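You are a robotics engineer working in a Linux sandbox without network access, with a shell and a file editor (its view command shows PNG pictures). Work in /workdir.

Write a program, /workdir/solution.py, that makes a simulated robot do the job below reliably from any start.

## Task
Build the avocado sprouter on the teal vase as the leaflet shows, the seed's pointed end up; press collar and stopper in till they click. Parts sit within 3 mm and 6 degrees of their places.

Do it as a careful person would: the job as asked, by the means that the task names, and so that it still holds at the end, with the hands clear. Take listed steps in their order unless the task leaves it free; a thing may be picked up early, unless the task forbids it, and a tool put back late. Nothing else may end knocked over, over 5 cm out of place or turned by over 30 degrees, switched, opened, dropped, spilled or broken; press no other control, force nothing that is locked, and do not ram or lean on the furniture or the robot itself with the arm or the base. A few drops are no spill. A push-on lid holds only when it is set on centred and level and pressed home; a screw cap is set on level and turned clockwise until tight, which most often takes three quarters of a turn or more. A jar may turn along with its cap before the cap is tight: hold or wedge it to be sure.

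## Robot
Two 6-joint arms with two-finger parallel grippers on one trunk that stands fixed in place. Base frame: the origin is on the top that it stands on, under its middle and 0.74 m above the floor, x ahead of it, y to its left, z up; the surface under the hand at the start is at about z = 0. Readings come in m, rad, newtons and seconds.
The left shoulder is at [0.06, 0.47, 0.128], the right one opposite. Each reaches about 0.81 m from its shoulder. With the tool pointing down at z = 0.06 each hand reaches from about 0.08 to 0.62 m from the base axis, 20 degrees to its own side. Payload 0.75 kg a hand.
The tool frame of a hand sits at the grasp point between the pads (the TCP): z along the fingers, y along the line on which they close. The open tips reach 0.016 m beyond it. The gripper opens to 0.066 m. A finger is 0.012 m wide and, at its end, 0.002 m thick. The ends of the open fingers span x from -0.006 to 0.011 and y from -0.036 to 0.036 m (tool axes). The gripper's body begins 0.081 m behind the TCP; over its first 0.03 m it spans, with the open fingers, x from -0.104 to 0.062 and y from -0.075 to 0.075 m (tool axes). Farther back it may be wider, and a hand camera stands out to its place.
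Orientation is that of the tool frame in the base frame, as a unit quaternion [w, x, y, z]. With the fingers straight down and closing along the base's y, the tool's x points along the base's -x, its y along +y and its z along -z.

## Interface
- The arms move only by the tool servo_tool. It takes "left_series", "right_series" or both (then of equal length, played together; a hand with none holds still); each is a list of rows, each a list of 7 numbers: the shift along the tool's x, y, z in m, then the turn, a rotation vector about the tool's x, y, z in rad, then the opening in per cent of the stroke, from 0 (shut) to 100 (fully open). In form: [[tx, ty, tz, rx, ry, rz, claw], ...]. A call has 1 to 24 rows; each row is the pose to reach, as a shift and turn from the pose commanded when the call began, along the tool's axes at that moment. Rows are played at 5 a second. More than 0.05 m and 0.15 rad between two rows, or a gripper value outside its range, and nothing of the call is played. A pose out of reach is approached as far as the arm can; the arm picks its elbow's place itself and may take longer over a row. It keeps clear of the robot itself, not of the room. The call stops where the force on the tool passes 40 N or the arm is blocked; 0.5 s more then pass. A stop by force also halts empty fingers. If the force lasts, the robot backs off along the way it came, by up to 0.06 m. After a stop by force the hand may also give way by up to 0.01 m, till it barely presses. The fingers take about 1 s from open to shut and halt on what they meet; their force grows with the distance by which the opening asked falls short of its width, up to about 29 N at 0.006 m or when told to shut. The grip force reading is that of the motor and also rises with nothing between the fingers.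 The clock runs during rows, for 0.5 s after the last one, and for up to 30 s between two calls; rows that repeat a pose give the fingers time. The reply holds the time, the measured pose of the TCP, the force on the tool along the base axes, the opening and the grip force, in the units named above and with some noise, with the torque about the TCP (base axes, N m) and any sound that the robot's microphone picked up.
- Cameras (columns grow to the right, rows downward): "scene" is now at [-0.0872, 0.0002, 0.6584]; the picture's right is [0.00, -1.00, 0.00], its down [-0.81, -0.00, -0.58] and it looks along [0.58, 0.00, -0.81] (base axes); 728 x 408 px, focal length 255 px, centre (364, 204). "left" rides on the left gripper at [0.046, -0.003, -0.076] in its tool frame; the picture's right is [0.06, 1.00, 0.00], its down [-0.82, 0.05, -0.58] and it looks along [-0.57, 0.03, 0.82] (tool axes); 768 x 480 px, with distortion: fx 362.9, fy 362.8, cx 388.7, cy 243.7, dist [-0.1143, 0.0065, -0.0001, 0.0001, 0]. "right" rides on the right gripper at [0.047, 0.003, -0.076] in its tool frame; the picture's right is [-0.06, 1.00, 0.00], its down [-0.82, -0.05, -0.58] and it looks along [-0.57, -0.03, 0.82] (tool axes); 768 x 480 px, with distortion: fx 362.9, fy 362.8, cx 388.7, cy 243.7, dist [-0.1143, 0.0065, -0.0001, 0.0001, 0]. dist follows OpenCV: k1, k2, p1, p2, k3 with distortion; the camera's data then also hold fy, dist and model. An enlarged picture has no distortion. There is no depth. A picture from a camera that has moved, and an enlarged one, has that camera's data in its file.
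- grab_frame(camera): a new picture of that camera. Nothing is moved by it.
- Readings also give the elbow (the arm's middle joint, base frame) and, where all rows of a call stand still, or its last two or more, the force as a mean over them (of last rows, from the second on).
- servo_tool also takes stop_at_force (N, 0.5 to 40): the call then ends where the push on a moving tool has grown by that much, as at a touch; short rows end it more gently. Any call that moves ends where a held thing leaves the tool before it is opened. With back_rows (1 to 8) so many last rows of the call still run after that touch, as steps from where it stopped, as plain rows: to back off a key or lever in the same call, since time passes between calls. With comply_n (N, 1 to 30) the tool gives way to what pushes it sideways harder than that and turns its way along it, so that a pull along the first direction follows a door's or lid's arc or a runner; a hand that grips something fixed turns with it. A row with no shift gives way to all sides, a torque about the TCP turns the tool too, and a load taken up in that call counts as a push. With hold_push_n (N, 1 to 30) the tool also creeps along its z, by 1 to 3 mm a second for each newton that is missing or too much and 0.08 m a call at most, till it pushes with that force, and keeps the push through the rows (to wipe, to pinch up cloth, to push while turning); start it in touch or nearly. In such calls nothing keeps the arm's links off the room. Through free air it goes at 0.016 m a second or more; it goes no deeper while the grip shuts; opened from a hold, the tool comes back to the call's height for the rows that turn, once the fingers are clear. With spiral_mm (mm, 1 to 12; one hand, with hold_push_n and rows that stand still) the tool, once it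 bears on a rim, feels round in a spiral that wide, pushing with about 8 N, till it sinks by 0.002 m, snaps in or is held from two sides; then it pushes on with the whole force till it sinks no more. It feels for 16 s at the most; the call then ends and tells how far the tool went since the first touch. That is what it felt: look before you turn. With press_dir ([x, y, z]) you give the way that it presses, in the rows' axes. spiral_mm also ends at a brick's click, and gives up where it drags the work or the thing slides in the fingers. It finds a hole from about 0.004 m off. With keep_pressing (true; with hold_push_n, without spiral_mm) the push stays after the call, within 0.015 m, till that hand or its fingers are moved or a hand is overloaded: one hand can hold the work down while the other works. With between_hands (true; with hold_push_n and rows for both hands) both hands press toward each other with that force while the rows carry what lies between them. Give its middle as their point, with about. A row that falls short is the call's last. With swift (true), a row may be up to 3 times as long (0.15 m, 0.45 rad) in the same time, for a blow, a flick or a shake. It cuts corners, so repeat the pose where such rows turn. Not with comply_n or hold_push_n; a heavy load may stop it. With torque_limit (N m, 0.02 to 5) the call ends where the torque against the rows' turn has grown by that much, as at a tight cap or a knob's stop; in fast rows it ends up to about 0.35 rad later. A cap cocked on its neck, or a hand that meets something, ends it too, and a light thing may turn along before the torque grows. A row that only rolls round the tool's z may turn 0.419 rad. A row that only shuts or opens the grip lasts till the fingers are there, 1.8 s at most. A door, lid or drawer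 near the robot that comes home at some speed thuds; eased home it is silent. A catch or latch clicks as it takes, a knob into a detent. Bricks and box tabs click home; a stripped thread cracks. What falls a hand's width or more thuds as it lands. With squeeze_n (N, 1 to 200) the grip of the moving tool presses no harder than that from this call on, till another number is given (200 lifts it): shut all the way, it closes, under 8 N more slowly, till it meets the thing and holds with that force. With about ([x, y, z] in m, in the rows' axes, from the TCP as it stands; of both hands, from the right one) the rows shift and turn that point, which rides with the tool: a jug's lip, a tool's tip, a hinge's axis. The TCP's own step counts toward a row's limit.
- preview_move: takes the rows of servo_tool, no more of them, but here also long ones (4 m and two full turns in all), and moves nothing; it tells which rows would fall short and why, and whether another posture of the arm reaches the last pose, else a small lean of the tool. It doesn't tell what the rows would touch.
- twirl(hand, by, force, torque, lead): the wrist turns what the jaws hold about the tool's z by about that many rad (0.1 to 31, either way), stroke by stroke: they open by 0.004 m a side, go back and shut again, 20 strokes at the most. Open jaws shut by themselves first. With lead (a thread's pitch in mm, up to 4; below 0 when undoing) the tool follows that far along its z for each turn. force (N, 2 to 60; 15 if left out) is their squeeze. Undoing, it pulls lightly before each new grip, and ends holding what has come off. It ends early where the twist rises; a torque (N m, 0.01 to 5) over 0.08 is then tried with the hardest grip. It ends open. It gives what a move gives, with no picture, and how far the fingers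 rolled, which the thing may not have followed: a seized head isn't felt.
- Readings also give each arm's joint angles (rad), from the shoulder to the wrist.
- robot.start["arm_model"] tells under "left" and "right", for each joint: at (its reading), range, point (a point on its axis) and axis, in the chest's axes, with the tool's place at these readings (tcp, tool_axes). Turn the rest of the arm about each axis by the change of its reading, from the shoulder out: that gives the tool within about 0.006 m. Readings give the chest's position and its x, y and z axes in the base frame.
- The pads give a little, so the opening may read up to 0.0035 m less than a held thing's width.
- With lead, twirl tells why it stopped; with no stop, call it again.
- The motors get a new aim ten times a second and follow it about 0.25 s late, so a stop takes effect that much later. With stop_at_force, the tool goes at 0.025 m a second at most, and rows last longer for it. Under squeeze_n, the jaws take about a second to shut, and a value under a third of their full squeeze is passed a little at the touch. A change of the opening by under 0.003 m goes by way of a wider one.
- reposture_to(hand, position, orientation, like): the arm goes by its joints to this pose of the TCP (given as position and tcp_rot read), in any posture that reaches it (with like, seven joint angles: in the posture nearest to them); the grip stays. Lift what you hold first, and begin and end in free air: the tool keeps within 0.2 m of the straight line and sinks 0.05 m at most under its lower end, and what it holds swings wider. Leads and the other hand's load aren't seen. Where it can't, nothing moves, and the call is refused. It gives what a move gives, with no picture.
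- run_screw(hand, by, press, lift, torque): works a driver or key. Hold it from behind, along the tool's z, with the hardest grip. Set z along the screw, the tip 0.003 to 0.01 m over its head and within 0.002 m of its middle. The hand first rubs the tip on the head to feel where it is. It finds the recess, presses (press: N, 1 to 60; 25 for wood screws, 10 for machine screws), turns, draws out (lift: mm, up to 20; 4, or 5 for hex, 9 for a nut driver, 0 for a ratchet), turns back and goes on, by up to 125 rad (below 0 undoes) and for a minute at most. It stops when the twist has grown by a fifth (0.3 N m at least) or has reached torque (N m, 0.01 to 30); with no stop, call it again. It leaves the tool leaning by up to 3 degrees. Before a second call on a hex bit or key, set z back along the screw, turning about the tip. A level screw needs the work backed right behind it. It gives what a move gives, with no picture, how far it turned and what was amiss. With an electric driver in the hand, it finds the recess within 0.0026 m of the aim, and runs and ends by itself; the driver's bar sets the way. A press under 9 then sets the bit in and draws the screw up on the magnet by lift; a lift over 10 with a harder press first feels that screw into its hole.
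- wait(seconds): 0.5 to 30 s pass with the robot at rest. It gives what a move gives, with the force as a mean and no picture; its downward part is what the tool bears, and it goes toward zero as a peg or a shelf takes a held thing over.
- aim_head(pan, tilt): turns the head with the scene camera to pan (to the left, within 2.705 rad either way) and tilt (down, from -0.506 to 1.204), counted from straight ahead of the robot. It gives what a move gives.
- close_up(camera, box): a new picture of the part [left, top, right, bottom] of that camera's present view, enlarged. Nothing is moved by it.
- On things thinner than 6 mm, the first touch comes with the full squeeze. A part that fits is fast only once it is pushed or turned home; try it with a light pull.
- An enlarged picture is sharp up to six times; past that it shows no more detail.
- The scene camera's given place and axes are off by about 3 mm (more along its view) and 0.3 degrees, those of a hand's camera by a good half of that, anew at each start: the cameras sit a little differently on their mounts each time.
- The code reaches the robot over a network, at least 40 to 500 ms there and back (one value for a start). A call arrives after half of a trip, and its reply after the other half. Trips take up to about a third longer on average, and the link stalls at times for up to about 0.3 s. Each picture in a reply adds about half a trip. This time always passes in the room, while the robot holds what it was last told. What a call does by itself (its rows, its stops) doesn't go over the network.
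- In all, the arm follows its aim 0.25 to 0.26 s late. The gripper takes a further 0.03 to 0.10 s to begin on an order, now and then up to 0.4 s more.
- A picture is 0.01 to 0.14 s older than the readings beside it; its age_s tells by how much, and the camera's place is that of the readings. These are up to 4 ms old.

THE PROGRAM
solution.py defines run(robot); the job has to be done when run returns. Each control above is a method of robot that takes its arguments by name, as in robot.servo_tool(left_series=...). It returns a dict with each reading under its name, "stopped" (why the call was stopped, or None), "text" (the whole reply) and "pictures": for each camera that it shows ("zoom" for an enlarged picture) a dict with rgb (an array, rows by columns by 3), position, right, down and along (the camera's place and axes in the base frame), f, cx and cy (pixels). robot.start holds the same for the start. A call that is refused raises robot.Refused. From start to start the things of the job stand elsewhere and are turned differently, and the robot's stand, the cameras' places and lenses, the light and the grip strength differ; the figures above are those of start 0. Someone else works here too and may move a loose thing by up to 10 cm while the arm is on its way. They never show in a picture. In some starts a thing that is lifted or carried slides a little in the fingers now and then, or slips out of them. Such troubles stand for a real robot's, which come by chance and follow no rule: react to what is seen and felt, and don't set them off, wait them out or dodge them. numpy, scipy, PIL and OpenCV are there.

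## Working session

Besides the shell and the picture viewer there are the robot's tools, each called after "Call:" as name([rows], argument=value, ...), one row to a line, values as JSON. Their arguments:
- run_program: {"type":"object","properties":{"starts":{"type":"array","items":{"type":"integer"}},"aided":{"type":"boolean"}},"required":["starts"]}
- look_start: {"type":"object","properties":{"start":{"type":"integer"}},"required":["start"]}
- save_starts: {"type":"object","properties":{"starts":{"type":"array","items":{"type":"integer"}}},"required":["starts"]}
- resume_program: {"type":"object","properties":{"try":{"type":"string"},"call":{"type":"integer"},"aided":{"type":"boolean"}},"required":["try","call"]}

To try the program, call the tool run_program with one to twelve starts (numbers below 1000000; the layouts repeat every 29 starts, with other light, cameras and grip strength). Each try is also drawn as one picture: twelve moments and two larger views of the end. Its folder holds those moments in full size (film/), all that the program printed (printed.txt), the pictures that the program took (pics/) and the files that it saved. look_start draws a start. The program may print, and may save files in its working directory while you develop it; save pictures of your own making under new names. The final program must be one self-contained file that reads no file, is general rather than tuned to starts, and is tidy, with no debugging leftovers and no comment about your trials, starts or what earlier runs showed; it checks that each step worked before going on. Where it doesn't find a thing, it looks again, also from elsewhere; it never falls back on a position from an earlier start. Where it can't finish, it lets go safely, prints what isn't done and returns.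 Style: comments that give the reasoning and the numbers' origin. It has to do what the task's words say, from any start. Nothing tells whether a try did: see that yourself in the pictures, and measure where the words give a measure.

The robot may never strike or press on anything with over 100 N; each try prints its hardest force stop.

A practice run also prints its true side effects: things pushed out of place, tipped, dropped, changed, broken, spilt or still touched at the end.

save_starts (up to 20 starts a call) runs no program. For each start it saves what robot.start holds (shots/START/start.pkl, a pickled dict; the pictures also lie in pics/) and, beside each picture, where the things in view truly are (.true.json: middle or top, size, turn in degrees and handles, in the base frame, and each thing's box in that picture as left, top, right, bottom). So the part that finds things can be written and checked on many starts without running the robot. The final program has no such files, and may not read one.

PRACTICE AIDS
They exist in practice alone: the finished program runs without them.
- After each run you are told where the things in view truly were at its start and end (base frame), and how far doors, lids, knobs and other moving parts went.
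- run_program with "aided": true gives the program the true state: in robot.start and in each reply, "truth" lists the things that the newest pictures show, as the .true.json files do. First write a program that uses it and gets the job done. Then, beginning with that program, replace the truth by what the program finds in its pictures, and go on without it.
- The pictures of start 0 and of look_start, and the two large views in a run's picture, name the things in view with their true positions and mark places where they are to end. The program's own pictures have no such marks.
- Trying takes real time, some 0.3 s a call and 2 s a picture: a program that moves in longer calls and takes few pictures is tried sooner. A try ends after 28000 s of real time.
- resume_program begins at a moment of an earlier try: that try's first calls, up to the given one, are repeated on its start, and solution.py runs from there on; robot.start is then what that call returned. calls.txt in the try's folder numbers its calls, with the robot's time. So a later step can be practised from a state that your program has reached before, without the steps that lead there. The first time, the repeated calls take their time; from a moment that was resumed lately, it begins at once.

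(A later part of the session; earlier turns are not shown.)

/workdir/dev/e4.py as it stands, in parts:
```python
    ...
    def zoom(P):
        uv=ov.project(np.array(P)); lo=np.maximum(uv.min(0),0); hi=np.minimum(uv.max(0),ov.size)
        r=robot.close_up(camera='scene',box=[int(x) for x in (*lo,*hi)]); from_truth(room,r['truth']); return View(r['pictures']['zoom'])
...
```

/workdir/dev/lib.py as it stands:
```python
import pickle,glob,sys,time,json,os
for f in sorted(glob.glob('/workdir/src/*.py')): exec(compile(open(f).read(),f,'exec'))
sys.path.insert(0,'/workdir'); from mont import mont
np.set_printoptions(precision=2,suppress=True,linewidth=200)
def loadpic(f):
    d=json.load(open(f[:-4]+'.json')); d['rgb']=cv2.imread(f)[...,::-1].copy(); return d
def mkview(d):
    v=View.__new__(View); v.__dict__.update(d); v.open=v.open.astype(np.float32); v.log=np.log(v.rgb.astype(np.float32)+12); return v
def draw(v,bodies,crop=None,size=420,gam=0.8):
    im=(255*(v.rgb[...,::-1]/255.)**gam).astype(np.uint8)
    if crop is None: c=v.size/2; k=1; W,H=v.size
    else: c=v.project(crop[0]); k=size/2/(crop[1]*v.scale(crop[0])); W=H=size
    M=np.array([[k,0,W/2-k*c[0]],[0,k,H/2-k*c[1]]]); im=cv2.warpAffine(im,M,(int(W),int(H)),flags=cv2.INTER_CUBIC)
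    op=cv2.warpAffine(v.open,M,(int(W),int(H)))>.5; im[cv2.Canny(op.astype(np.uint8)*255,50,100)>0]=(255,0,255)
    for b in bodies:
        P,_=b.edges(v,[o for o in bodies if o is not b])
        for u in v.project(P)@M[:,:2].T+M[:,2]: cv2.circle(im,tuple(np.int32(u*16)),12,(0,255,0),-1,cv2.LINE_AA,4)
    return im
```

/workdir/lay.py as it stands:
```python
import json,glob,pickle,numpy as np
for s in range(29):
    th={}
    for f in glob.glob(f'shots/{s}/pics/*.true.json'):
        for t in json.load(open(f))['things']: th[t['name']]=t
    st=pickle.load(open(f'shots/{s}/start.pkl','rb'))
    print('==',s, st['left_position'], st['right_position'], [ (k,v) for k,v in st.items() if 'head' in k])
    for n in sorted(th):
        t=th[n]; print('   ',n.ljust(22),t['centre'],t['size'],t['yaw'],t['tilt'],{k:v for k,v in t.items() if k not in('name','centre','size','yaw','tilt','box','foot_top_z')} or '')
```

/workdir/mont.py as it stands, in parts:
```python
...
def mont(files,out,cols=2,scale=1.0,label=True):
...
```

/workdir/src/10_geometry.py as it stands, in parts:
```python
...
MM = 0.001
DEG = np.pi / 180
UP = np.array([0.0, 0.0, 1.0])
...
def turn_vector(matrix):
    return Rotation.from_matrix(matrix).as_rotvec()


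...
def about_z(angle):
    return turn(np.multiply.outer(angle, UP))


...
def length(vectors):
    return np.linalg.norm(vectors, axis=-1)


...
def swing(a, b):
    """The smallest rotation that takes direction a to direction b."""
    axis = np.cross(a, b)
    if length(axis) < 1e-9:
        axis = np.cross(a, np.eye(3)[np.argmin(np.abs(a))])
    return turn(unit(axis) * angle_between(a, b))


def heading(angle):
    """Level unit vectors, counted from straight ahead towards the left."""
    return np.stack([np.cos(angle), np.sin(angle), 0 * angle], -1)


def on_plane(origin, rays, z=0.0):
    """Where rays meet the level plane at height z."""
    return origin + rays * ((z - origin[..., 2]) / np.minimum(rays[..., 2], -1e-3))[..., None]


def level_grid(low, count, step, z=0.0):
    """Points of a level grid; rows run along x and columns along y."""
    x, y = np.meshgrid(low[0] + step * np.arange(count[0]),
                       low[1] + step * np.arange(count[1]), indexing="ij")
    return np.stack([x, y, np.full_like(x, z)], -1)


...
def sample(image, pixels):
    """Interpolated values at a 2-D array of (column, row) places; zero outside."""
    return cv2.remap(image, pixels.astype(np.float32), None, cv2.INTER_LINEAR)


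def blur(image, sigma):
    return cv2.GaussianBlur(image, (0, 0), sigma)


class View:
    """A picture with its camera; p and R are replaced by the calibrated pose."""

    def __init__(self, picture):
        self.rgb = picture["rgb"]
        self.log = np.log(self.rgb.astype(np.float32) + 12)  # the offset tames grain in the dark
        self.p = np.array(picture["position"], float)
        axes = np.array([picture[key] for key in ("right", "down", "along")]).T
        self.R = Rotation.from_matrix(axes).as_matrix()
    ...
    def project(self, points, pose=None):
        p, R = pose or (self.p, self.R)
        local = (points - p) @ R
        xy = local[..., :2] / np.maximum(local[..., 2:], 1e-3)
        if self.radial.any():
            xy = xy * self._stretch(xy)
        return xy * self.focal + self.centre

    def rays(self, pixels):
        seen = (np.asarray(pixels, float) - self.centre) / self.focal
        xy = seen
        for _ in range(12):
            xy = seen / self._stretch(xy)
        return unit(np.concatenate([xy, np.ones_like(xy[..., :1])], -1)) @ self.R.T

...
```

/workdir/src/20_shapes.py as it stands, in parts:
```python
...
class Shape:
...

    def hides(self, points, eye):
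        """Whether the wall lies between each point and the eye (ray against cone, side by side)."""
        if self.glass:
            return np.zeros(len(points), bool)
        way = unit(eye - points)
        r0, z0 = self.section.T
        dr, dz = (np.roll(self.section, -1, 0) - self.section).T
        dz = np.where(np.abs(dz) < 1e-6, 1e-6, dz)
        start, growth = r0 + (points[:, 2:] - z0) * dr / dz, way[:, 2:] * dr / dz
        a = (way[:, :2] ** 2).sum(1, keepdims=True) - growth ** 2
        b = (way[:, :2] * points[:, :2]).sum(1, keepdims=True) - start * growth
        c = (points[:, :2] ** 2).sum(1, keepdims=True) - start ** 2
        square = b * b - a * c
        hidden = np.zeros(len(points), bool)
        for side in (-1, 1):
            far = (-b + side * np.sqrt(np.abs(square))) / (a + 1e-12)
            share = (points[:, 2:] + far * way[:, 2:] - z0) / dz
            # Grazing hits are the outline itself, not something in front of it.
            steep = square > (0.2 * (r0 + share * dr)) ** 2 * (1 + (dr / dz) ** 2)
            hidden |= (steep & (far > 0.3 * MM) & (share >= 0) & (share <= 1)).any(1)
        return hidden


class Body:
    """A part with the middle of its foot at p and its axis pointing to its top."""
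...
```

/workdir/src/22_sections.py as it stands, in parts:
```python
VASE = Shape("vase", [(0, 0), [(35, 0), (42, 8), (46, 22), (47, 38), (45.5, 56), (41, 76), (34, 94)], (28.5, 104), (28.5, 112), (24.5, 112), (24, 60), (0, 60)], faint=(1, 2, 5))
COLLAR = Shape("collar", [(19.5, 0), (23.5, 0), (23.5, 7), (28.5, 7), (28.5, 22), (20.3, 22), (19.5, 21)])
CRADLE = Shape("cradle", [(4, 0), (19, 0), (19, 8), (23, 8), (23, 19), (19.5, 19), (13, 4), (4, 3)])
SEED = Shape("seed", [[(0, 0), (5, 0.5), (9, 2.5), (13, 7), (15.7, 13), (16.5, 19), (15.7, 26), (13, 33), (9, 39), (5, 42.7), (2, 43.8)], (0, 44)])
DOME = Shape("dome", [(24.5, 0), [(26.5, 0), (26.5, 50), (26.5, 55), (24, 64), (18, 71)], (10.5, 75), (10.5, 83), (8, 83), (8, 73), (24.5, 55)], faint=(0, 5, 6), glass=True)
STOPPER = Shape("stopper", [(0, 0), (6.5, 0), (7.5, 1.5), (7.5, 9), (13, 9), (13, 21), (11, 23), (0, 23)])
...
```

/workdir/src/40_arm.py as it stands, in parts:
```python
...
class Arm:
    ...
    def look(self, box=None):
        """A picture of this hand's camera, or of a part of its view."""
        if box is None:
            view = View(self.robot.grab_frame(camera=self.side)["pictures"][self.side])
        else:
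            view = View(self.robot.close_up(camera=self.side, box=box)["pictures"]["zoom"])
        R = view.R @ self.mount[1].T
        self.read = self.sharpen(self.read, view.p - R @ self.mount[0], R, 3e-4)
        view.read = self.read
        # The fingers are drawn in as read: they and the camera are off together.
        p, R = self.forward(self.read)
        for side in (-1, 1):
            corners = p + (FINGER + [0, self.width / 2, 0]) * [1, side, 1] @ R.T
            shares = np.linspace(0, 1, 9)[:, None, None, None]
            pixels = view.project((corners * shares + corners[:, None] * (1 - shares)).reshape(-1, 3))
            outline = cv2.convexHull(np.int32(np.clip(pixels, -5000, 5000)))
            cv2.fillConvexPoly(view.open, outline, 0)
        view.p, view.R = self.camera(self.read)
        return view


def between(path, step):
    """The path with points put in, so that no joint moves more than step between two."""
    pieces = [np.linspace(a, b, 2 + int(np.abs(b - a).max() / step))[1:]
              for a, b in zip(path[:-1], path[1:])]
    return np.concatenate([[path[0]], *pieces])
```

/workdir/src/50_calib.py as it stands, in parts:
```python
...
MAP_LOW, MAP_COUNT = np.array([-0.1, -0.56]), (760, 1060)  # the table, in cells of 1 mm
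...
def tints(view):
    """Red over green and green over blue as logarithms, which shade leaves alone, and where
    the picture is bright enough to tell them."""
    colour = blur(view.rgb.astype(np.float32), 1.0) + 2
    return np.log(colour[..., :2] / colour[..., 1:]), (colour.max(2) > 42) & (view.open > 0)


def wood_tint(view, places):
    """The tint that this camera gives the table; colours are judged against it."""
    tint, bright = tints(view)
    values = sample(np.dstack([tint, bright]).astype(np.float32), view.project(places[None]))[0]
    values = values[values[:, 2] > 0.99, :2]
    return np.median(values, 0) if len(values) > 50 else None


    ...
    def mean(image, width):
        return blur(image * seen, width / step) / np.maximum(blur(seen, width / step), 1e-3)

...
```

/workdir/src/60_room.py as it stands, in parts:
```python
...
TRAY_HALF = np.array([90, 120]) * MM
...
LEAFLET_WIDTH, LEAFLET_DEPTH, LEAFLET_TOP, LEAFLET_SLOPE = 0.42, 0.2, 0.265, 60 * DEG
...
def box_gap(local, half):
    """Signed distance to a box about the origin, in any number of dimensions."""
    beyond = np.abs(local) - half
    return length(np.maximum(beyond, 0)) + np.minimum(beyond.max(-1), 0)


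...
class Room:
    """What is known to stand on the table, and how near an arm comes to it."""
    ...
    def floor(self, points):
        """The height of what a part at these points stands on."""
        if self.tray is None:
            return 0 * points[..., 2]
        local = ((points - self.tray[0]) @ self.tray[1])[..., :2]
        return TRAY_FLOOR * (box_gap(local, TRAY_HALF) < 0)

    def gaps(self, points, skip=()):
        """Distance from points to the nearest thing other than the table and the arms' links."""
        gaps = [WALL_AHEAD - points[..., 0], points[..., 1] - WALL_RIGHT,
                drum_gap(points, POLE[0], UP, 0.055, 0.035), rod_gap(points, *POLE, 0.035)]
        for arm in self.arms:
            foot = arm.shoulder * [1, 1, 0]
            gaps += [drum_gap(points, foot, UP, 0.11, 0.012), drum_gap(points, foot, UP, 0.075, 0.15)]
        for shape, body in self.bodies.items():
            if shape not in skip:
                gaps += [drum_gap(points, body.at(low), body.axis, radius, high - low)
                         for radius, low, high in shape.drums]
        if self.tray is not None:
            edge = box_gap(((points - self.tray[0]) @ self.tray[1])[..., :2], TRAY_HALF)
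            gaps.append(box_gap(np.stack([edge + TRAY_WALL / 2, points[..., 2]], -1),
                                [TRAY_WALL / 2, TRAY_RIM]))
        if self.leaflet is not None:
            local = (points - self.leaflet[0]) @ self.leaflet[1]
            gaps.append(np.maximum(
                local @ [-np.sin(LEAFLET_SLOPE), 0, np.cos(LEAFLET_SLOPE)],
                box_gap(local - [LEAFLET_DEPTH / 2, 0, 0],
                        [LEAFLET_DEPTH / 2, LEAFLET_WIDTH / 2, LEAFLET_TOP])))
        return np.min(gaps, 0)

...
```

View /tmp/v/a.png

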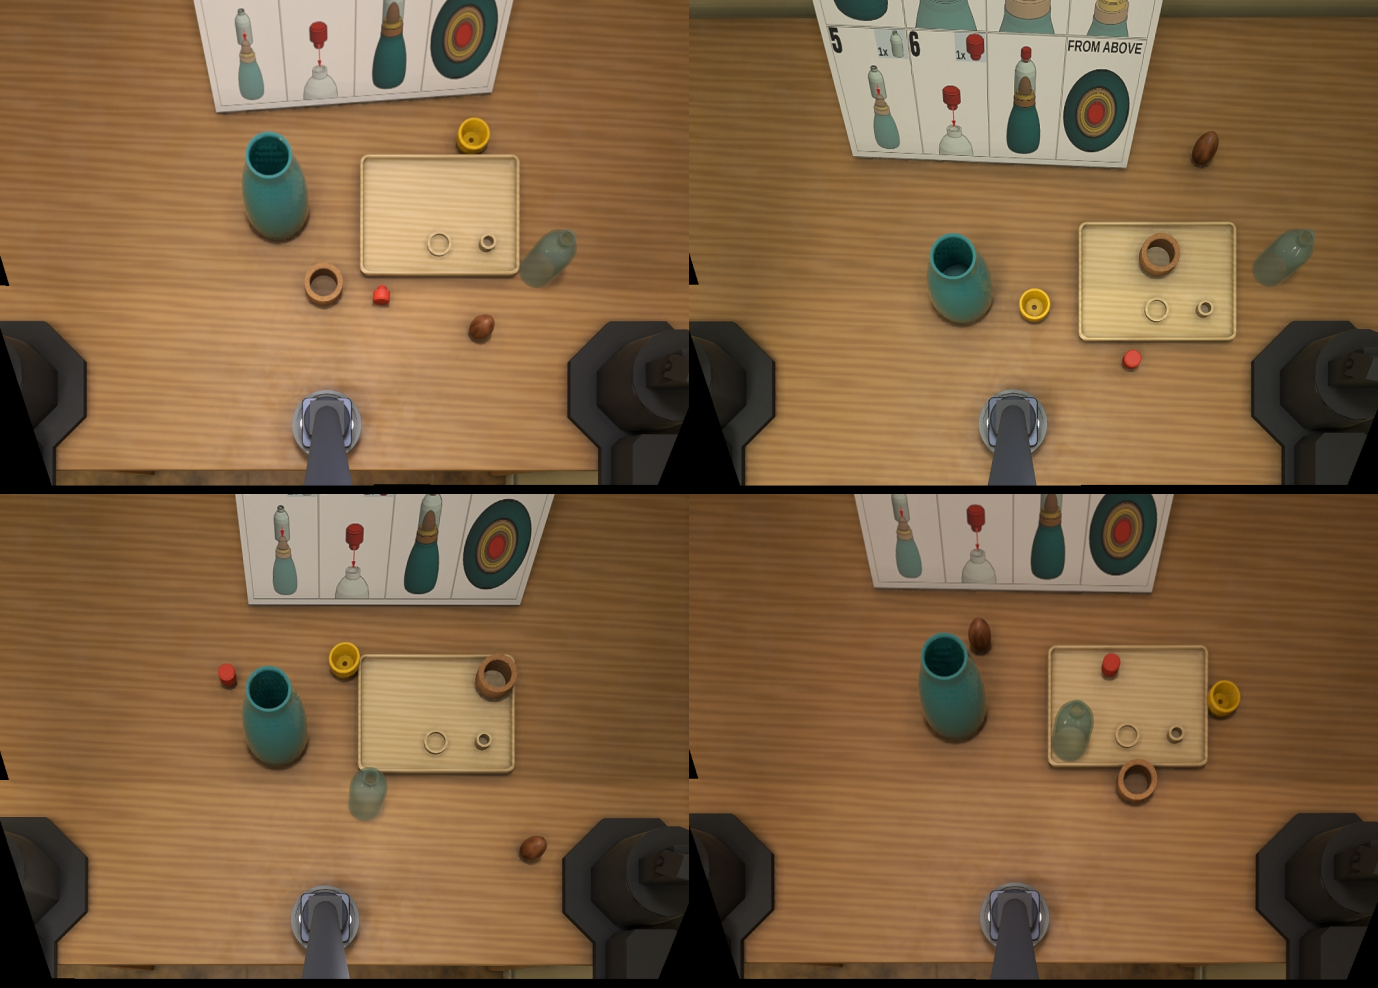

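```bash
cd /workdir && python3 lay.py | grep -E "tray|leaflet" | awk '{print $2,$3,$4,$5,$6,$10}' | grep parts | sort | uniq -c; python3 lay.py | grep "==" | cut -c1-100 | head -30; python3 - <<'E'
import pickle
for s in range(29):
    st=pickle.load(open(f'/workdir/shots/{s}/start.pkl','rb')); print(s,st['left_joint angles'][1:6:2],st['right_joint angles'][1:6:2],end=' | ')
E
```

```text
      4 parts tray [0.222, -0.17, 0.007] -90.0
      2 parts tray [0.222, -0.22, 0.007] -90.0
      2 parts tray [0.272, -0.17, 0.007] -90.0
      2 parts tray [0.272, -0.22, 0.007] -90.0
      1 parts tray [0.322, -0.17, 0.007] -78.0
     17 parts tray [0.322, -0.17, 0.007] -90.0
      1 parts tray [0.322, -0.22, 0.007] -90.0
== 0 [0.2696, 0.1032, 0.283] [0.3165, -0.1544, 0.2397] [('head pan, tilt', [0.003, 0.949])]
== 1 [0.268, 0.1087, 0.2865] [0.3246, -0.1372, 0.2396] [('head pan, tilt', [-0.435, 1.166])]
== 2 [0.3957, 0.4697, 0.2358] [0.3421, -0.3141, 0.2406] [('head pan, tilt', [-0.051, 0.979])]
== 3 [0.396, 0.4695, 0.26] [0.3195, -0.2694, 0.265] [('head pan, tilt', [-0.208, 1.004])]
== 4 [0.3217, 0.1447, 0.2397] [0.2776, -0.0792, 0.2658] [('head pan, tilt', [-0.14, 1.044])]
== 5 [0.3454, 0.0726, 0.2386] [0.2956, -0.1933, 0.2837] [('head pan, tilt', [-0.201, 1.018])]
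== 6 [0.2882, 0.0182, 0.2389] [0.2668, -0.2324, 0.3305] [('head pan, tilt', [0.098, 0.993])]
== 7 [0.3289, 0.1279, 0.2632] [0.3042, -0.1784, 0.2981] [('head pan, tilt', [-0.419, 1.155])]
== 8 [0.344, 0.0766, 0.2386] [0.3492, -0.2282, 0.2405] [('head pan, tilt', [-0.244, 1.087])]
== 9 [0.3203, 0.1478, 0.2398] [0.32, -0.1468, 0.2396] [('head pan, tilt', [-0.243, 0.979])]
== 10 [0.3159, 0.1579, 0.2401] [0.3281, -0.1304, 0.2708] [('head pan, tilt', [-0.087, 1.136])]
== 11 [0.2946, 0.1958, 0.2727] [0.3381, -0.1008, 0.2394] [('head pan, tilt', [-0.014, 1.145])]
== 12 [0.3487, 0.0545, 0.2382] [0.3002, -0.1859, 0.2761] [('head pan, tilt', [-0.349, 1.201])]
== 13 [0.3343, 0.1134, 0.2717] [0.3116, -0.1661, 0.2399] [('head pan, tilt', [-0.005, 1.201])]
== 14 [0.2845, 0.0458, 0.26] [0.3482, -0.2301, 0.2402] [('head pan, tilt', [-0.237, 1.066])]
== 15 [0.2871, 0.0324, 0.2756] [0.2819, -0.2131, 0.317] [('head pan, tilt', [-0.183, 1.033])]
== 16 [0.3959, 0.4698, 0.2035] [0.3953, -0.4712, 0.2032] [('head pan, tilt', [-0.517, 1.178])]
== 17 [0.328, 0.1299, 0.2395] [0.3137, -0.1617, 0.2403] [('head pan, tilt', [-0.148, 1.08])]
== 18 [0.3371, 0.2467, 0.2402] [0.3453, -0.0734, 0.2389] [('head pan, tilt', [-0.274, 0.951])]
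== 19 [0.3489, 0.0494, 0.2382] [0.2831, -0.211, 0.3155] [('head pan, tilt', [-0.295, 0.967])]
== 20 [0.3023, 0.1821, 0.2407] [0.3455, -0.0734, 0.2383] [('head pan, tilt', [-0.565, 0.981])]
== 21 [0.3346, 0.1114, 0.2395] [0.3145, -0.1599, 0.2392] [('head pan, tilt', [-0.208, 1.089])]
== 22 [0.3434, 0.0798, 0.2388] [0.291, -0.1997, 0.2679] [('head pan, tilt', [-0.251, 0.984])]
== 23 [0.3431, 0.081, 0.2386] [0.3018, -0.183, 0.3019] [('head pan, tilt', [-0.284, 1.019])]
== 24 [0.3464, 0.0657, 0.2391] [0.3063, -0.1745, 0.24] [('head pan, tilt', [0.136, 1.002])]
== 25 [0.3434, 0.0779, 0.2387] [0.3034, -0.1816, 0.3007] [('head pan, tilt', [-0.532, 0.873])]
== 26 [0.3264, 0.1322, 0.2392] [0.332, -0.1179, 0.2705] [('head pan, tilt', [0.195, 1.021])]
== 27 [0.3498, 0.044, 0.2444] [0.2793, -0.2164, 0.3068] [('head pan, tilt', [-0.065, 0.937])]
== 28 [0.3321, 0.2534, 0.2797] [0.2883, -0.0137, 0.2386] [('head pan, tilt', [0.019, 1.173])]
0 [0.267, 1.03, 1.861] [0.175, 1.307, 1.676] | 1 [0.248, 1.045, 1.862] [0.244, 1.211, 1.702] | 2 [-0.07, 1.627, 1.599] [-0.113, 1.658, 1.611] | 3 [-0.063, 1.538, 1.681] [-0.089, 1.552, 1.693] | 4 [0.215, 1.253, 1.691] [0.353, 0.96, 1.841] | 5 [0.536, 0.756, 1.866] [0.04, 1.337, 1.778] | 6 [0.654, 0.545, 1.958] [-0.084, 1.321, 1.918] | 7 [0.3, 1.049, 1.81] [0.113, 1.192, 1.848] | 8 [0.513, 0.794, 1.852] [0.07, 1.445, 1.642] | 9 [0.202, 1.271, 1.684] [0.206, 1.265, 1.686] | 10 [0.164, 1.321, 1.672] [0.298, 1.026, 1.834] | 11 [0.026, 1.389, 1.74] [0.398, 0.981, 1.778] | 12 [0.656, 0.545, 1.958] [0.066, 1.328, 1.761] | 13 [0.377, 0.902, 1.88] [0.131, 1.367, 1.658] | 14 [0.518, 0.709, 1.93] [0.063, 1.454, 1.639] | 15 [0.74, 0.246, 2.171] [-0.014, 1.288, 1.881] | 16 [-0.066, 1.73, 1.491] [-0.066, 1.731, 1.492] | 17 [0.274, 1.168, 1.714] [0.148, 1.342, 1.665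] | 18 [-0.003, 1.534, 1.625] [0.531, 0.764, 1.864] | 19 [0.695, 0.473, 1.991] [-0.007, 1.285, 1.878] | 20 [0.068, 1.447, 1.641] [0.532, 0.763, 1.864] | 21 [0.351, 1.052, 1.754] [0.157, 1.333, 1.67] | 22 [0.497, 0.82, 1.841] [0.003, 1.435, 1.717] | 23 [0.489, 0.836, 1.834] [0.099, 1.199, 1.857] | 24 [0.574, 0.688, 1.897] [0.096, 1.412, 1.649] | 25 [0.504, 0.808, 1.847] [0.106, 1.194, 1.855] | 26 [0.264, 1.183, 1.71] [0.351, 0.946, 1.861] | 27 [0.805, 0.239, 2.105] [-0.038, 1.353, 1.843] | 28 [-0.016, 1.417, 1.756] [0.696, 0.471, 1.993] | 
```

```bash
cd /workdir && python3 - <<'E'
import re
s=open('src/10_geometry.py').read()
s+='''
    def covered(self, points):
        """The pixels inside the outline of a cloud of points."""
        pixels = np.clip(self.project(np.reshape(points, (-1, 3))), -5000, 5000)
        mask = np.zeros(self.open.shape, np.uint8)
        return cv2.fillConvexPoly(mask, cv2.convexHull(np.int32(pixels.round())), 1) > 0
'''
s=s.replace('''class View:''','''def disc(radius):
    return cv2.getStructuringElement(cv2.MORPH_ELLIPSE, (2 * int(radius) + 1,) * 2)


def grown(mask, radius):
    return cv2.dilate(np.uint8(mask), disc(radius)) > 0


class View:''')
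open('src/10_geometry.py','w').write(s)
s=open('src/20_shapes.py').read()
s=s.replace('''    def hides(self, points, eye):
        R = swing''','''    def surface(self):
        ring = heading(np.arange(24) * np.pi / 12) @ swing(UP, self.axis).T
        section = self.shape.section[:, None]
        return (self.p + section[..., :1] * ring + section[..., 1:] * self.axis).reshape(-1, 3)

    def hides(self, points, eye):
        R = swing''')
open('src/20_shapes.py','w').write(s)
s=open('src/40_arm.py').read()
a=s.index("            pixels = view.project((corners"); b=s.index("        view.p, view.R = self.camera")
s=s[:a]+"            view.open[view.covered(corners * shares + corners[:, None] * (1 - shares))] = 0\n"+s[b:]
open('src/40_arm.py','w').write(s)
E
cat > src/70_survey.py <<'E'


# ------------------------------------------------------------------ finding things from above

# Lowest and highest tint of each thing against the wood's. Cork has the wood's own tint.
TINTS = {VASE: [(-9, -1.0), (-0.52, 0.2)], CRADLE: [(-0.2, 0.42), (0.2, 9)],
         SEED: [(0.11, -0.2), (0.42, 0.6)], DOME: [(-0.5, -0.45), (-0.18, -0.04)],
         STOPPER: [(0.46, -0.7), (9, 0.5)], "paper": [(-0.42, -0.75), (-0.12, -0.22)]}


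def tinted(view, thing):
    tint, bright = tints(view)
    low, high = TINTS[thing]
    mask = np.uint8(bright & ((tint - view.wood > low) & (tint - view.wood < high)).all(2))
    # Where two colours meet, a seam of two or three pixels has the tints in between.
    return cv2.morphologyEx(mask, cv2.MORPH_OPEN, disc(2)) > 0


def stitch(views):
    """Pictures from one eye as a single one that looks straight down, a pixel to the
    millimetre of table. In it every level circle or rectangle keeps its form."""
    cells, total, weight = level_grid(MAP_LOW, MAP_COUNT, MM), 0, 0
    for view in views:
        pixels = view.project(cells)
        inside = cv2.distanceTransform(np.uint8(view.open), cv2.DIST_L1, 3)
        share = sample(inside, pixels)[..., None] ** 2
        total, weight = total + share * sample(np.float32(view.rgb), pixels), weight + share
    eye = views[0].p
    row, column = (eye[:2] - MAP_LOW) / MM + 0.5
    plan = View({"rgb": total / np.maximum(weight, 1e-6), "position": eye, "right": [0, 1, 0],
                 "down": [1, 0, 0], "along": -UP, "f": eye[2] / MM, "cx": column, "cy": row})
    plan.open *= weight[..., 0] > 1
    plan.cells = cells
    return plan


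def off_robot(plan, arms):
    """The part of the plan that the mast and the parked arms leave free."""
    x, y = plan.cells[..., 0], plan.cells[..., 1]
    free = (plan.open > 0) & (x > -0.062) & (np.hypot(np.maximum(x, 0), y) > POLE_FOOT + 4 * MM)
    for arm in arms:
        inward = np.maximum((arm.shoulder[1] - y) * np.sign(arm.shoulder[1]), 0)
        free &= np.hypot(np.maximum(x - arm.shoulder[0], 0), inward) > ARM_FOOT + 5 * MM
    return free


def find_leaflet(plan, free):
    """The front edge of the largest sheet of paper, and the pixels that the sheet covers."""
    count, labels, stats, _ = cv2.connectedComponentsWithStats(
        np.uint8(grown(tinted(plan, "paper") & free, 4)))
    best = 1 + np.argmax(stats[1:, cv2.CC_STAT_AREA]) if count > 1 else 0
    if not best or stats[best, cv2.CC_STAT_AREA] < 12000:  # twice the dome's, which is as pale
        return None, np.zeros_like(free)
    # Only what lies in long runs counts, so a dome in front of the sheet is not taken for it.
    points = plan.cells[::2, ::2][labels[::2, ::2] == best]
    best = (0, 0, 0)
    for angle in np.arange(-30, 30, 0.5) * DEG:
        counts = np.bincount(np.int32(points @ heading(angle) / (4 * MM)) + 100, minlength=9)
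        jumps = counts[2:] - counts[:-2]
        best = max(best, (jumps.max(), angle, (np.argmax(jumps) - 98.5) * 4 * MM))
    R = about_z(best[1])
    local = points @ R - [best[2], 0, 0]
    ends = np.percentile(local[(local[:, 0] > 0) & (local[:, 0] < 0.02), 1], [1, 99])
    front = R @ [best[2] + 4 * MM, ends.mean(), 0]
    run = LEAFLET_TOP / np.tan(LEAFLET_SLOPE)
    corners = [(x, side * LEAFLET_WIDTH / 2, z) for x, z in ((0, 0), (run, LEAFLET_TOP))
               for side in (-1.04, 1.04)]
    return (front, R), grown(plan.covered(front + corners @ R.T), 6)


def find_tray(plan, free):
    """The rectangle of the tray's size that has the most edge along all four of its sides."""
    shade = cv2.resize(plan.log.mean(2), None, fx=0.5, fy=0.5, interpolation=cv2.INTER_AREA)
    slopes = np.dstack(np.gradient(shade)) * free[::2, ::2, None]
    size, (tall, wide) = shade.shape[::-1], np.int32((TRAY_HALF - 2 * MM) / (2 * MM))
    best = (0.02, None)  # bare wood gives about half of this
    for angle in np.arange(-90, 90, 2.0):
        warp = cv2.getRotationMatrix2D((size[0] / 2, size[1] / 2), angle, 1)
        warp[1, 2] += (size[0] - size[1]) / 2
        turned = cv2.warpAffine(slopes, warp, (size[0],) * 2)[..., ::-1] @ np.float32(warp[:, :2].T)
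        edges = np.minimum(np.abs(turned), 0.08)
        upright, level = cv2.blur(edges[..., 0], (3, 2 * tall)), cv2.blur(edges[..., 1], (2 * wide, 3))
        sides = [np.roll(upright, wide, 1), np.roll(upright, -wide, 1),
                 np.roll(level, tall, 0), np.roll(level, -tall, 0)]
        _, score, _, at = cv2.minMaxLoc(np.prod(sides, 0) ** 0.25)
        if score > best[0]:
            column, row = cv2.invertAffineTransform(warp) @ [*at, 1]
            middle = np.r_[MAP_LOW + (2 * np.array([row, column]) + 0.5) * MM, 0]
            best = (score, (middle, about_z(-angle * DEG)))
    print("tray", round(best[0], 3))  # DEBUG
    return best[1]


def peak(image):
    return np.array(cv2.minMaxLoc(np.float32(image))[3], float)


def resting(shape, view, pixel, room, axis=UP):
    """The part at rest with this axis and with its middle at this pixel."""
    height = shape.height / 2 if abs(axis[2]) > 0.5 else shape.radius
    middle = on_plane(view.p, view.rays(pixel), height)
    middle = on_plane(view.p, view.rays(pixel), height + room.floor(middle))
    return Body(shape, middle - axis * shape.height / 2, axis)


def spots(plan, shape, free, room):
    """The pixels where the part's middle may be, the likeliest first."""
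    if shape in TINTS:
        evidence = np.float32(tinted(plan, shape) & free)
    else:
        # The collar is what has edges much sharper than the grain and is nothing else.
        slope = length(np.dstack(np.gradient(blur(plan.log.mean(2), 0.8))))
        evidence = np.float32(np.clip((slope - 0.02) / 0.03, 0, 1) * free)
    for _ in range(3):
        pixel = peak(blur(evidence, 0.8 * shape.radius / MM))
        outline = plan.covered(resting(shape, plan, pixel, room).surface())
        left, top, width, height = cv2.boundingRect(np.uint8(outline))
        stencil = blur(np.float32(np.pad(outline[top:top + height, left:left + width], 6)), 2)
        anchor = np.clip(np.int32(pixel) - [left - 6, top - 6], 0, [width + 11, height + 11])
        match = cv2.filter2D(evidence, -1, stencil / stencil.sum(), anchor=anchor.tolist()) * outline
        print("  spot", shape.name, round(float(match.max()), 2))  # DEBUG
        if match.max() < 0.08:
            return
        yield peak(match)
        evidence[grown(outline, 5)] = 0
E
sed -i 's/^POLE = /POLE_FOOT, ARM_FOOT = 0.055, 0.11\nPOLE = /; s/UP, 0.055, 0.035/UP, POLE_FOOT, 0.035/; s/foot, UP, 0.11, 0.012/foot, UP, ARM_FOOT, 0.012/' src/60_room.py
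cat > dev/p2.py <<'E'
exec(open('/workdir/dev/lib.py').read())
NAMES={'sprouting vase':VASE,'cork collar':COLLAR,'seed cradle':CRADLE,'avocado seed':SEED,'glass dome':DOME,'vent stopper':STOPPER}
class A: pass
arms=[A(),A()]; arms[0].shoulder=np.array([.06,.47,.128]); arms[1].shoulder=np.array([.06,-.47,.128])
ims=[]
for d in sorted(glob.glob('runs/009_start*')):
    if not os.path.exists(d+'/truth.pkl'): continue
    T={t['name']:t for tr in pickle.load(open(d+'/truth.pkl','rb')) for t in tr}
    t0=time.time()
    plan=stitch([View(loadpic(f)) for f in sorted(glob.glob(d+'/pics/*zoom.png'))])
    free=off_robot(plan,arms); plan.wood=wood_tint(plan,plan.cells[100:500:10,250:850:10].reshape(-1,3))
    room=Room(arms); room.leaflet,sheet=find_leaflet(plan,free); free&=~sheet&(plan.cells[...,0]<0.6)
    room.tray=find_tray(plan,free)
    t=T['sprouter leaflet']; R=about_z((t['yaw']+90)*DEG)
    print(d,'leaflet',(room.leaflet[0]-(np.array(t['centre'])-R[:,0]*.102))[:2]/MM,turn_vector(room.leaflet[1]@R.T)[2]/DEG,end=' ')
    t=T['sprouter parts tray']; print('tray',(room.tray[0]-t['centre'])[:2]/MM,turn_vector(room.tray[1])[2]/DEG-t['yaw']-90)
    edge=box_gap(((plan.cells-room.tray[0])@room.tray[1])[...,:2],TRAY_HALF); free&=np.abs(edge+2*MM)>11*MM
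    im=np.uint8(plan.rgb[...,::-1]).copy()
    for n in ('sprouting vase','seed cradle','vent stopper','avocado seed','glass dome','cork collar'):
        s=NAMES[n]; sp=list(spots(plan,s,free,room)); b=resting(s,plan,sp[0],room); print('     ',s.name,(b.middle-T[n]['centre'])/MM)
        free&=~grown(plan.covered(b.surface()),5)
    im[~free]//=2; ims.append(im[::-1,::-1]); print(time.time()-t0)
mont(ims,'/tmp/v/a.png',3,0.45)
E
python3 dev/p2.py 2>&1 | tr '\n' ' ' | sed 's/  */ /g; s/spot [a-z]* //g; s/tray 0/\ntray 0/g'
```

```text
tray 0.071 Traceback (most recent call last): File "/workdir/dev/p2.py", line 14, in <module> t=T['sprouter leaflet']; R=about_z((t['yaw']+90)*DEG) ~^^^^^^^^^^^^^^^^^^^^ KeyError: 'sprouter leaflet' 
```

View /tmp/v/a.png

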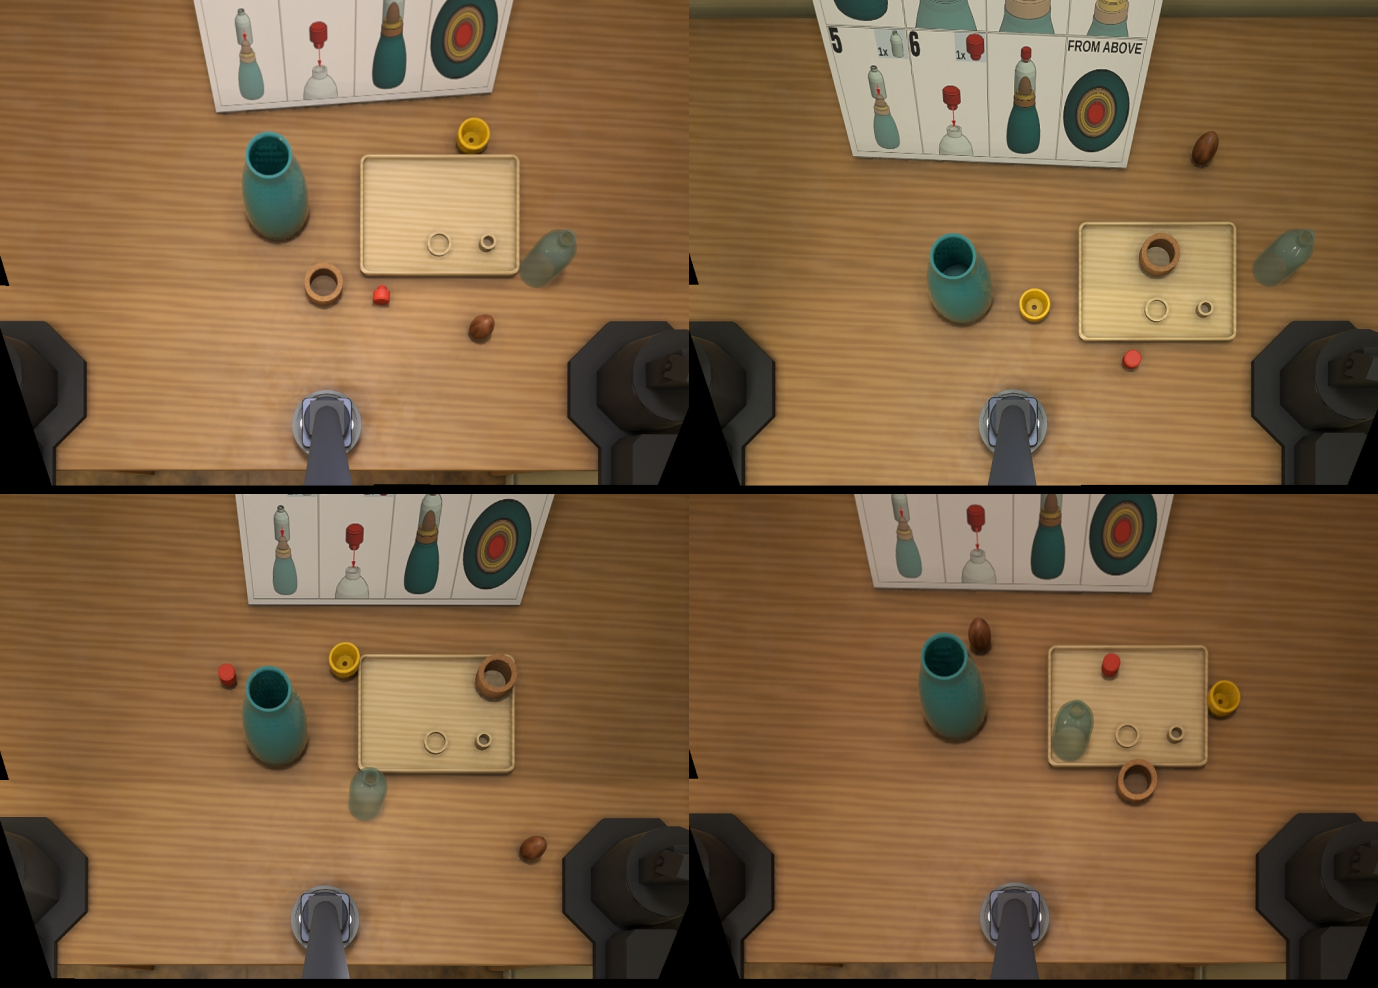

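```bash
cd /workdir && cat >> dev/lib.py <<'E'
NAMES={'sprouting vase':VASE,'cork collar':COLLAR,'seed cradle':CRADLE,'avocado seed':SEED,'glass dome':DOME,'vent stopper':STOPPER}
def layout(d):
    s=int(d.rstrip('/').split('start')[-1]) if isinstance(d,str) else d
    return {t['name']:t for f in glob.glob(f'/workdir/shots/{s%29}/pics/*.true.json') for t in json.load(open(f))['things']}
E
sed -i "s/^    T={.*/    T=layout(d)/" dev/p2.py; python3 dev/p2.py 2>&1 | tr '\n' ' ' | sed 's/  */ /g; s/spot [a-z]* //g; s/tray 0/\ntray 0/g'
```

```text
/workdir/src/70_survey.py:85: RuntimeWarning: invalid value encountered in power _, score, _, at = cv2.minMaxLoc(np.prod(sides, 0) ** 0.25) 
tray 0.071 runs/009_start29 leaflet [12.16 -4.56] 0.0 tray [ 2.5 -3.5] 0.0 0.72 0.0 vase [ 6.8 -1.83 0. ] 0.94 0.0 cradle [ 2.01 -4.67 -0.5 ] 0.8 0.0 stopper [-2.32 -3.46 -1.5 ] 0.92 0.3 0.21 seed [-0.62 -2.79 0. ] 0.79 0.01 dome [ 0.64 -4.66 -0.5 ] 0.54 0.25 0.26 collar [-8.24 -4.02 0. ] 6.990654468536377 
tray 0.072 runs/009_start30 leaflet [10.47 1.7 ] 0.0 tray [ 0.5 -1.5] 0.0 0.72 0.02 vase [4.57 1.31 0. ] 0.94 0.0 cradle [ 2.73 2.51 -0.5 ] 0.85 0.0 stopper [-0.17 2.22 -0.5 ] 0.91 0.3 0.11 seed [-1.58 1.5 0. ] 0.8 0.04 dome [-0.18 4.94 -0.5 ] 0.47 0.31 0.2 collar [-6.34 -1.57 0. ] 6.766066312789917 
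tray 0.075 runs/009_start31 leaflet [5.88 0.97] 0.5000000000000003 tray [0.5 2.5] 0.0 0.66 0.01 vase [3.24 1.58 0. ] 0.91 0.0 cradle [-0.18 1.47 -0.5 ] 0.82 0.0 stopper [ 0.42 2.21 -0.5 ] 0.88 0.18 0.05 seed [-1.98 3.05 0. ] 0.88 0.02 dome [-0.43 3.96 -0.5 ] 0.51 0.31 0.21 collar [-8.74 5.43 0. ] 6.926668882369995 
tray 0.069 runs/009_start32 leaflet [ 2. -1.] 0.0 tray [-7.5 0.5] 0.0 0.61 0.03 vase [-0.35 -0.92 0. ] 0.79 0.0 cradle [-5.31 0.42 -1.5 ] 0.83 0.0 stopper [-7.42 -2.65 -0.5 ] 0.91 0.24 0.05 seed [-5.19 2.93 0. ] 0.66 0.01 dome [-6.07 -0.72 -0.5 ] 0.39 0.28 0.25 collar [-25.23 14.17 0. ] 5.811535358428955 
tray 0.07 runs/009_start33 leaflet [10.45 -5.82] 0.0 tray [ 0.5 -7.5] 0.0 0.69 0.03 vase [ 3.97 -0.07 0. ] 0.95 0.0 cradle [-3.32 -4.41 -0.5 ] 0.16 0.04 stopper [ 0.12 -5.62 -0.5 ] 0.9 0.23 0.05 seed [-2.22 -3.74 0. ] 0.88 0.02 dome [-2.29 -5.69 -0.5 ] 0.39 0.27 0.24 collar [-17.65 -2.99 0. ] 6.204487323760986 
tray 0.072 runs/009_start34 leaflet [15.62 0.91] -0.5000000000000016 tray [ 4.5 -3.5] 0.0 0.65 0.03 vase [10.06 1.26 0. ] 0.93 0.0 cradle [ 7.23 0.45 -1.5 ] 0.8 0.0 stopper [ 3.43 -0.62 -0.5 ] 0.9 0.33 0.22 seed [ 2.14 -1.02 0. ] 0.67 0.07 dome [ 2.03 -0.91 -0.5 ] 0.5 0.27 0.27 collar [-4.35 -0.99 0. ] 5.787019491195679 
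tray 0.072 runs/009_start36 leaflet [-2.16 0.97] 0.5000000000000003 tray [-5.5 -1.5] 0.0 0.61 0.05 vase [-4.13 1.98 0. ] 0.38 0.0 cradle [-5.44 1. -0.5 ] 0.79 0.0 stopper [-9.43 1.95 -0.5 ] 0.89 0.35 0.23 seed [-9.63 1.47 0. ] 0.87 0.01 dome [-8.62 2.23 -0.5 ] 0.48 0.27 0.24 collar [-19.2 2.8 0. ] 5.365931749343872 
tray 0.069 runs/009_start37 leaflet [9.41 2.47] -0.4999999999999995 tray [ 6.5 -1.5] 0.0 0.66 0.01 vase [8.97 3.52 0. ] 0.94 0.0 cradle [ 2.93 5.3 -0.5 ] 0.81 0.0 stopper [ 3.09 4.23 -0.5 ] 0.77 0.37 0.24 seed [1.68 3.65 0. ] 0.85 0.09 0.02 dome [ 0.96 6.14 -0.5 ] 0.5 0.25 0.27 collar [-6.42 4.77 0. ] 5.8479228019714355 
tray 0.073 runs/009_start38 leaflet [15.08 -1.68] 0.0 tray [ 6.5 -5.5] 0.0 0.65 0.05 vase [8.83 0.52 0. ] 0.88 0.0 cradle [ 5.57 -7.27 -1.5 ] 0.68 0.0 stopper [ 2.58 -2.23 -0.5 ] 0.84 0.16 0.1 seed [ 5.6 -1.77 0. ] 0.86 0.04 dome [ 4.38 -3.33 -0.5 ] 0.5 0.28 0.22 collar [-10.07 -1.84 -2. ] 4.782070159912109 
```

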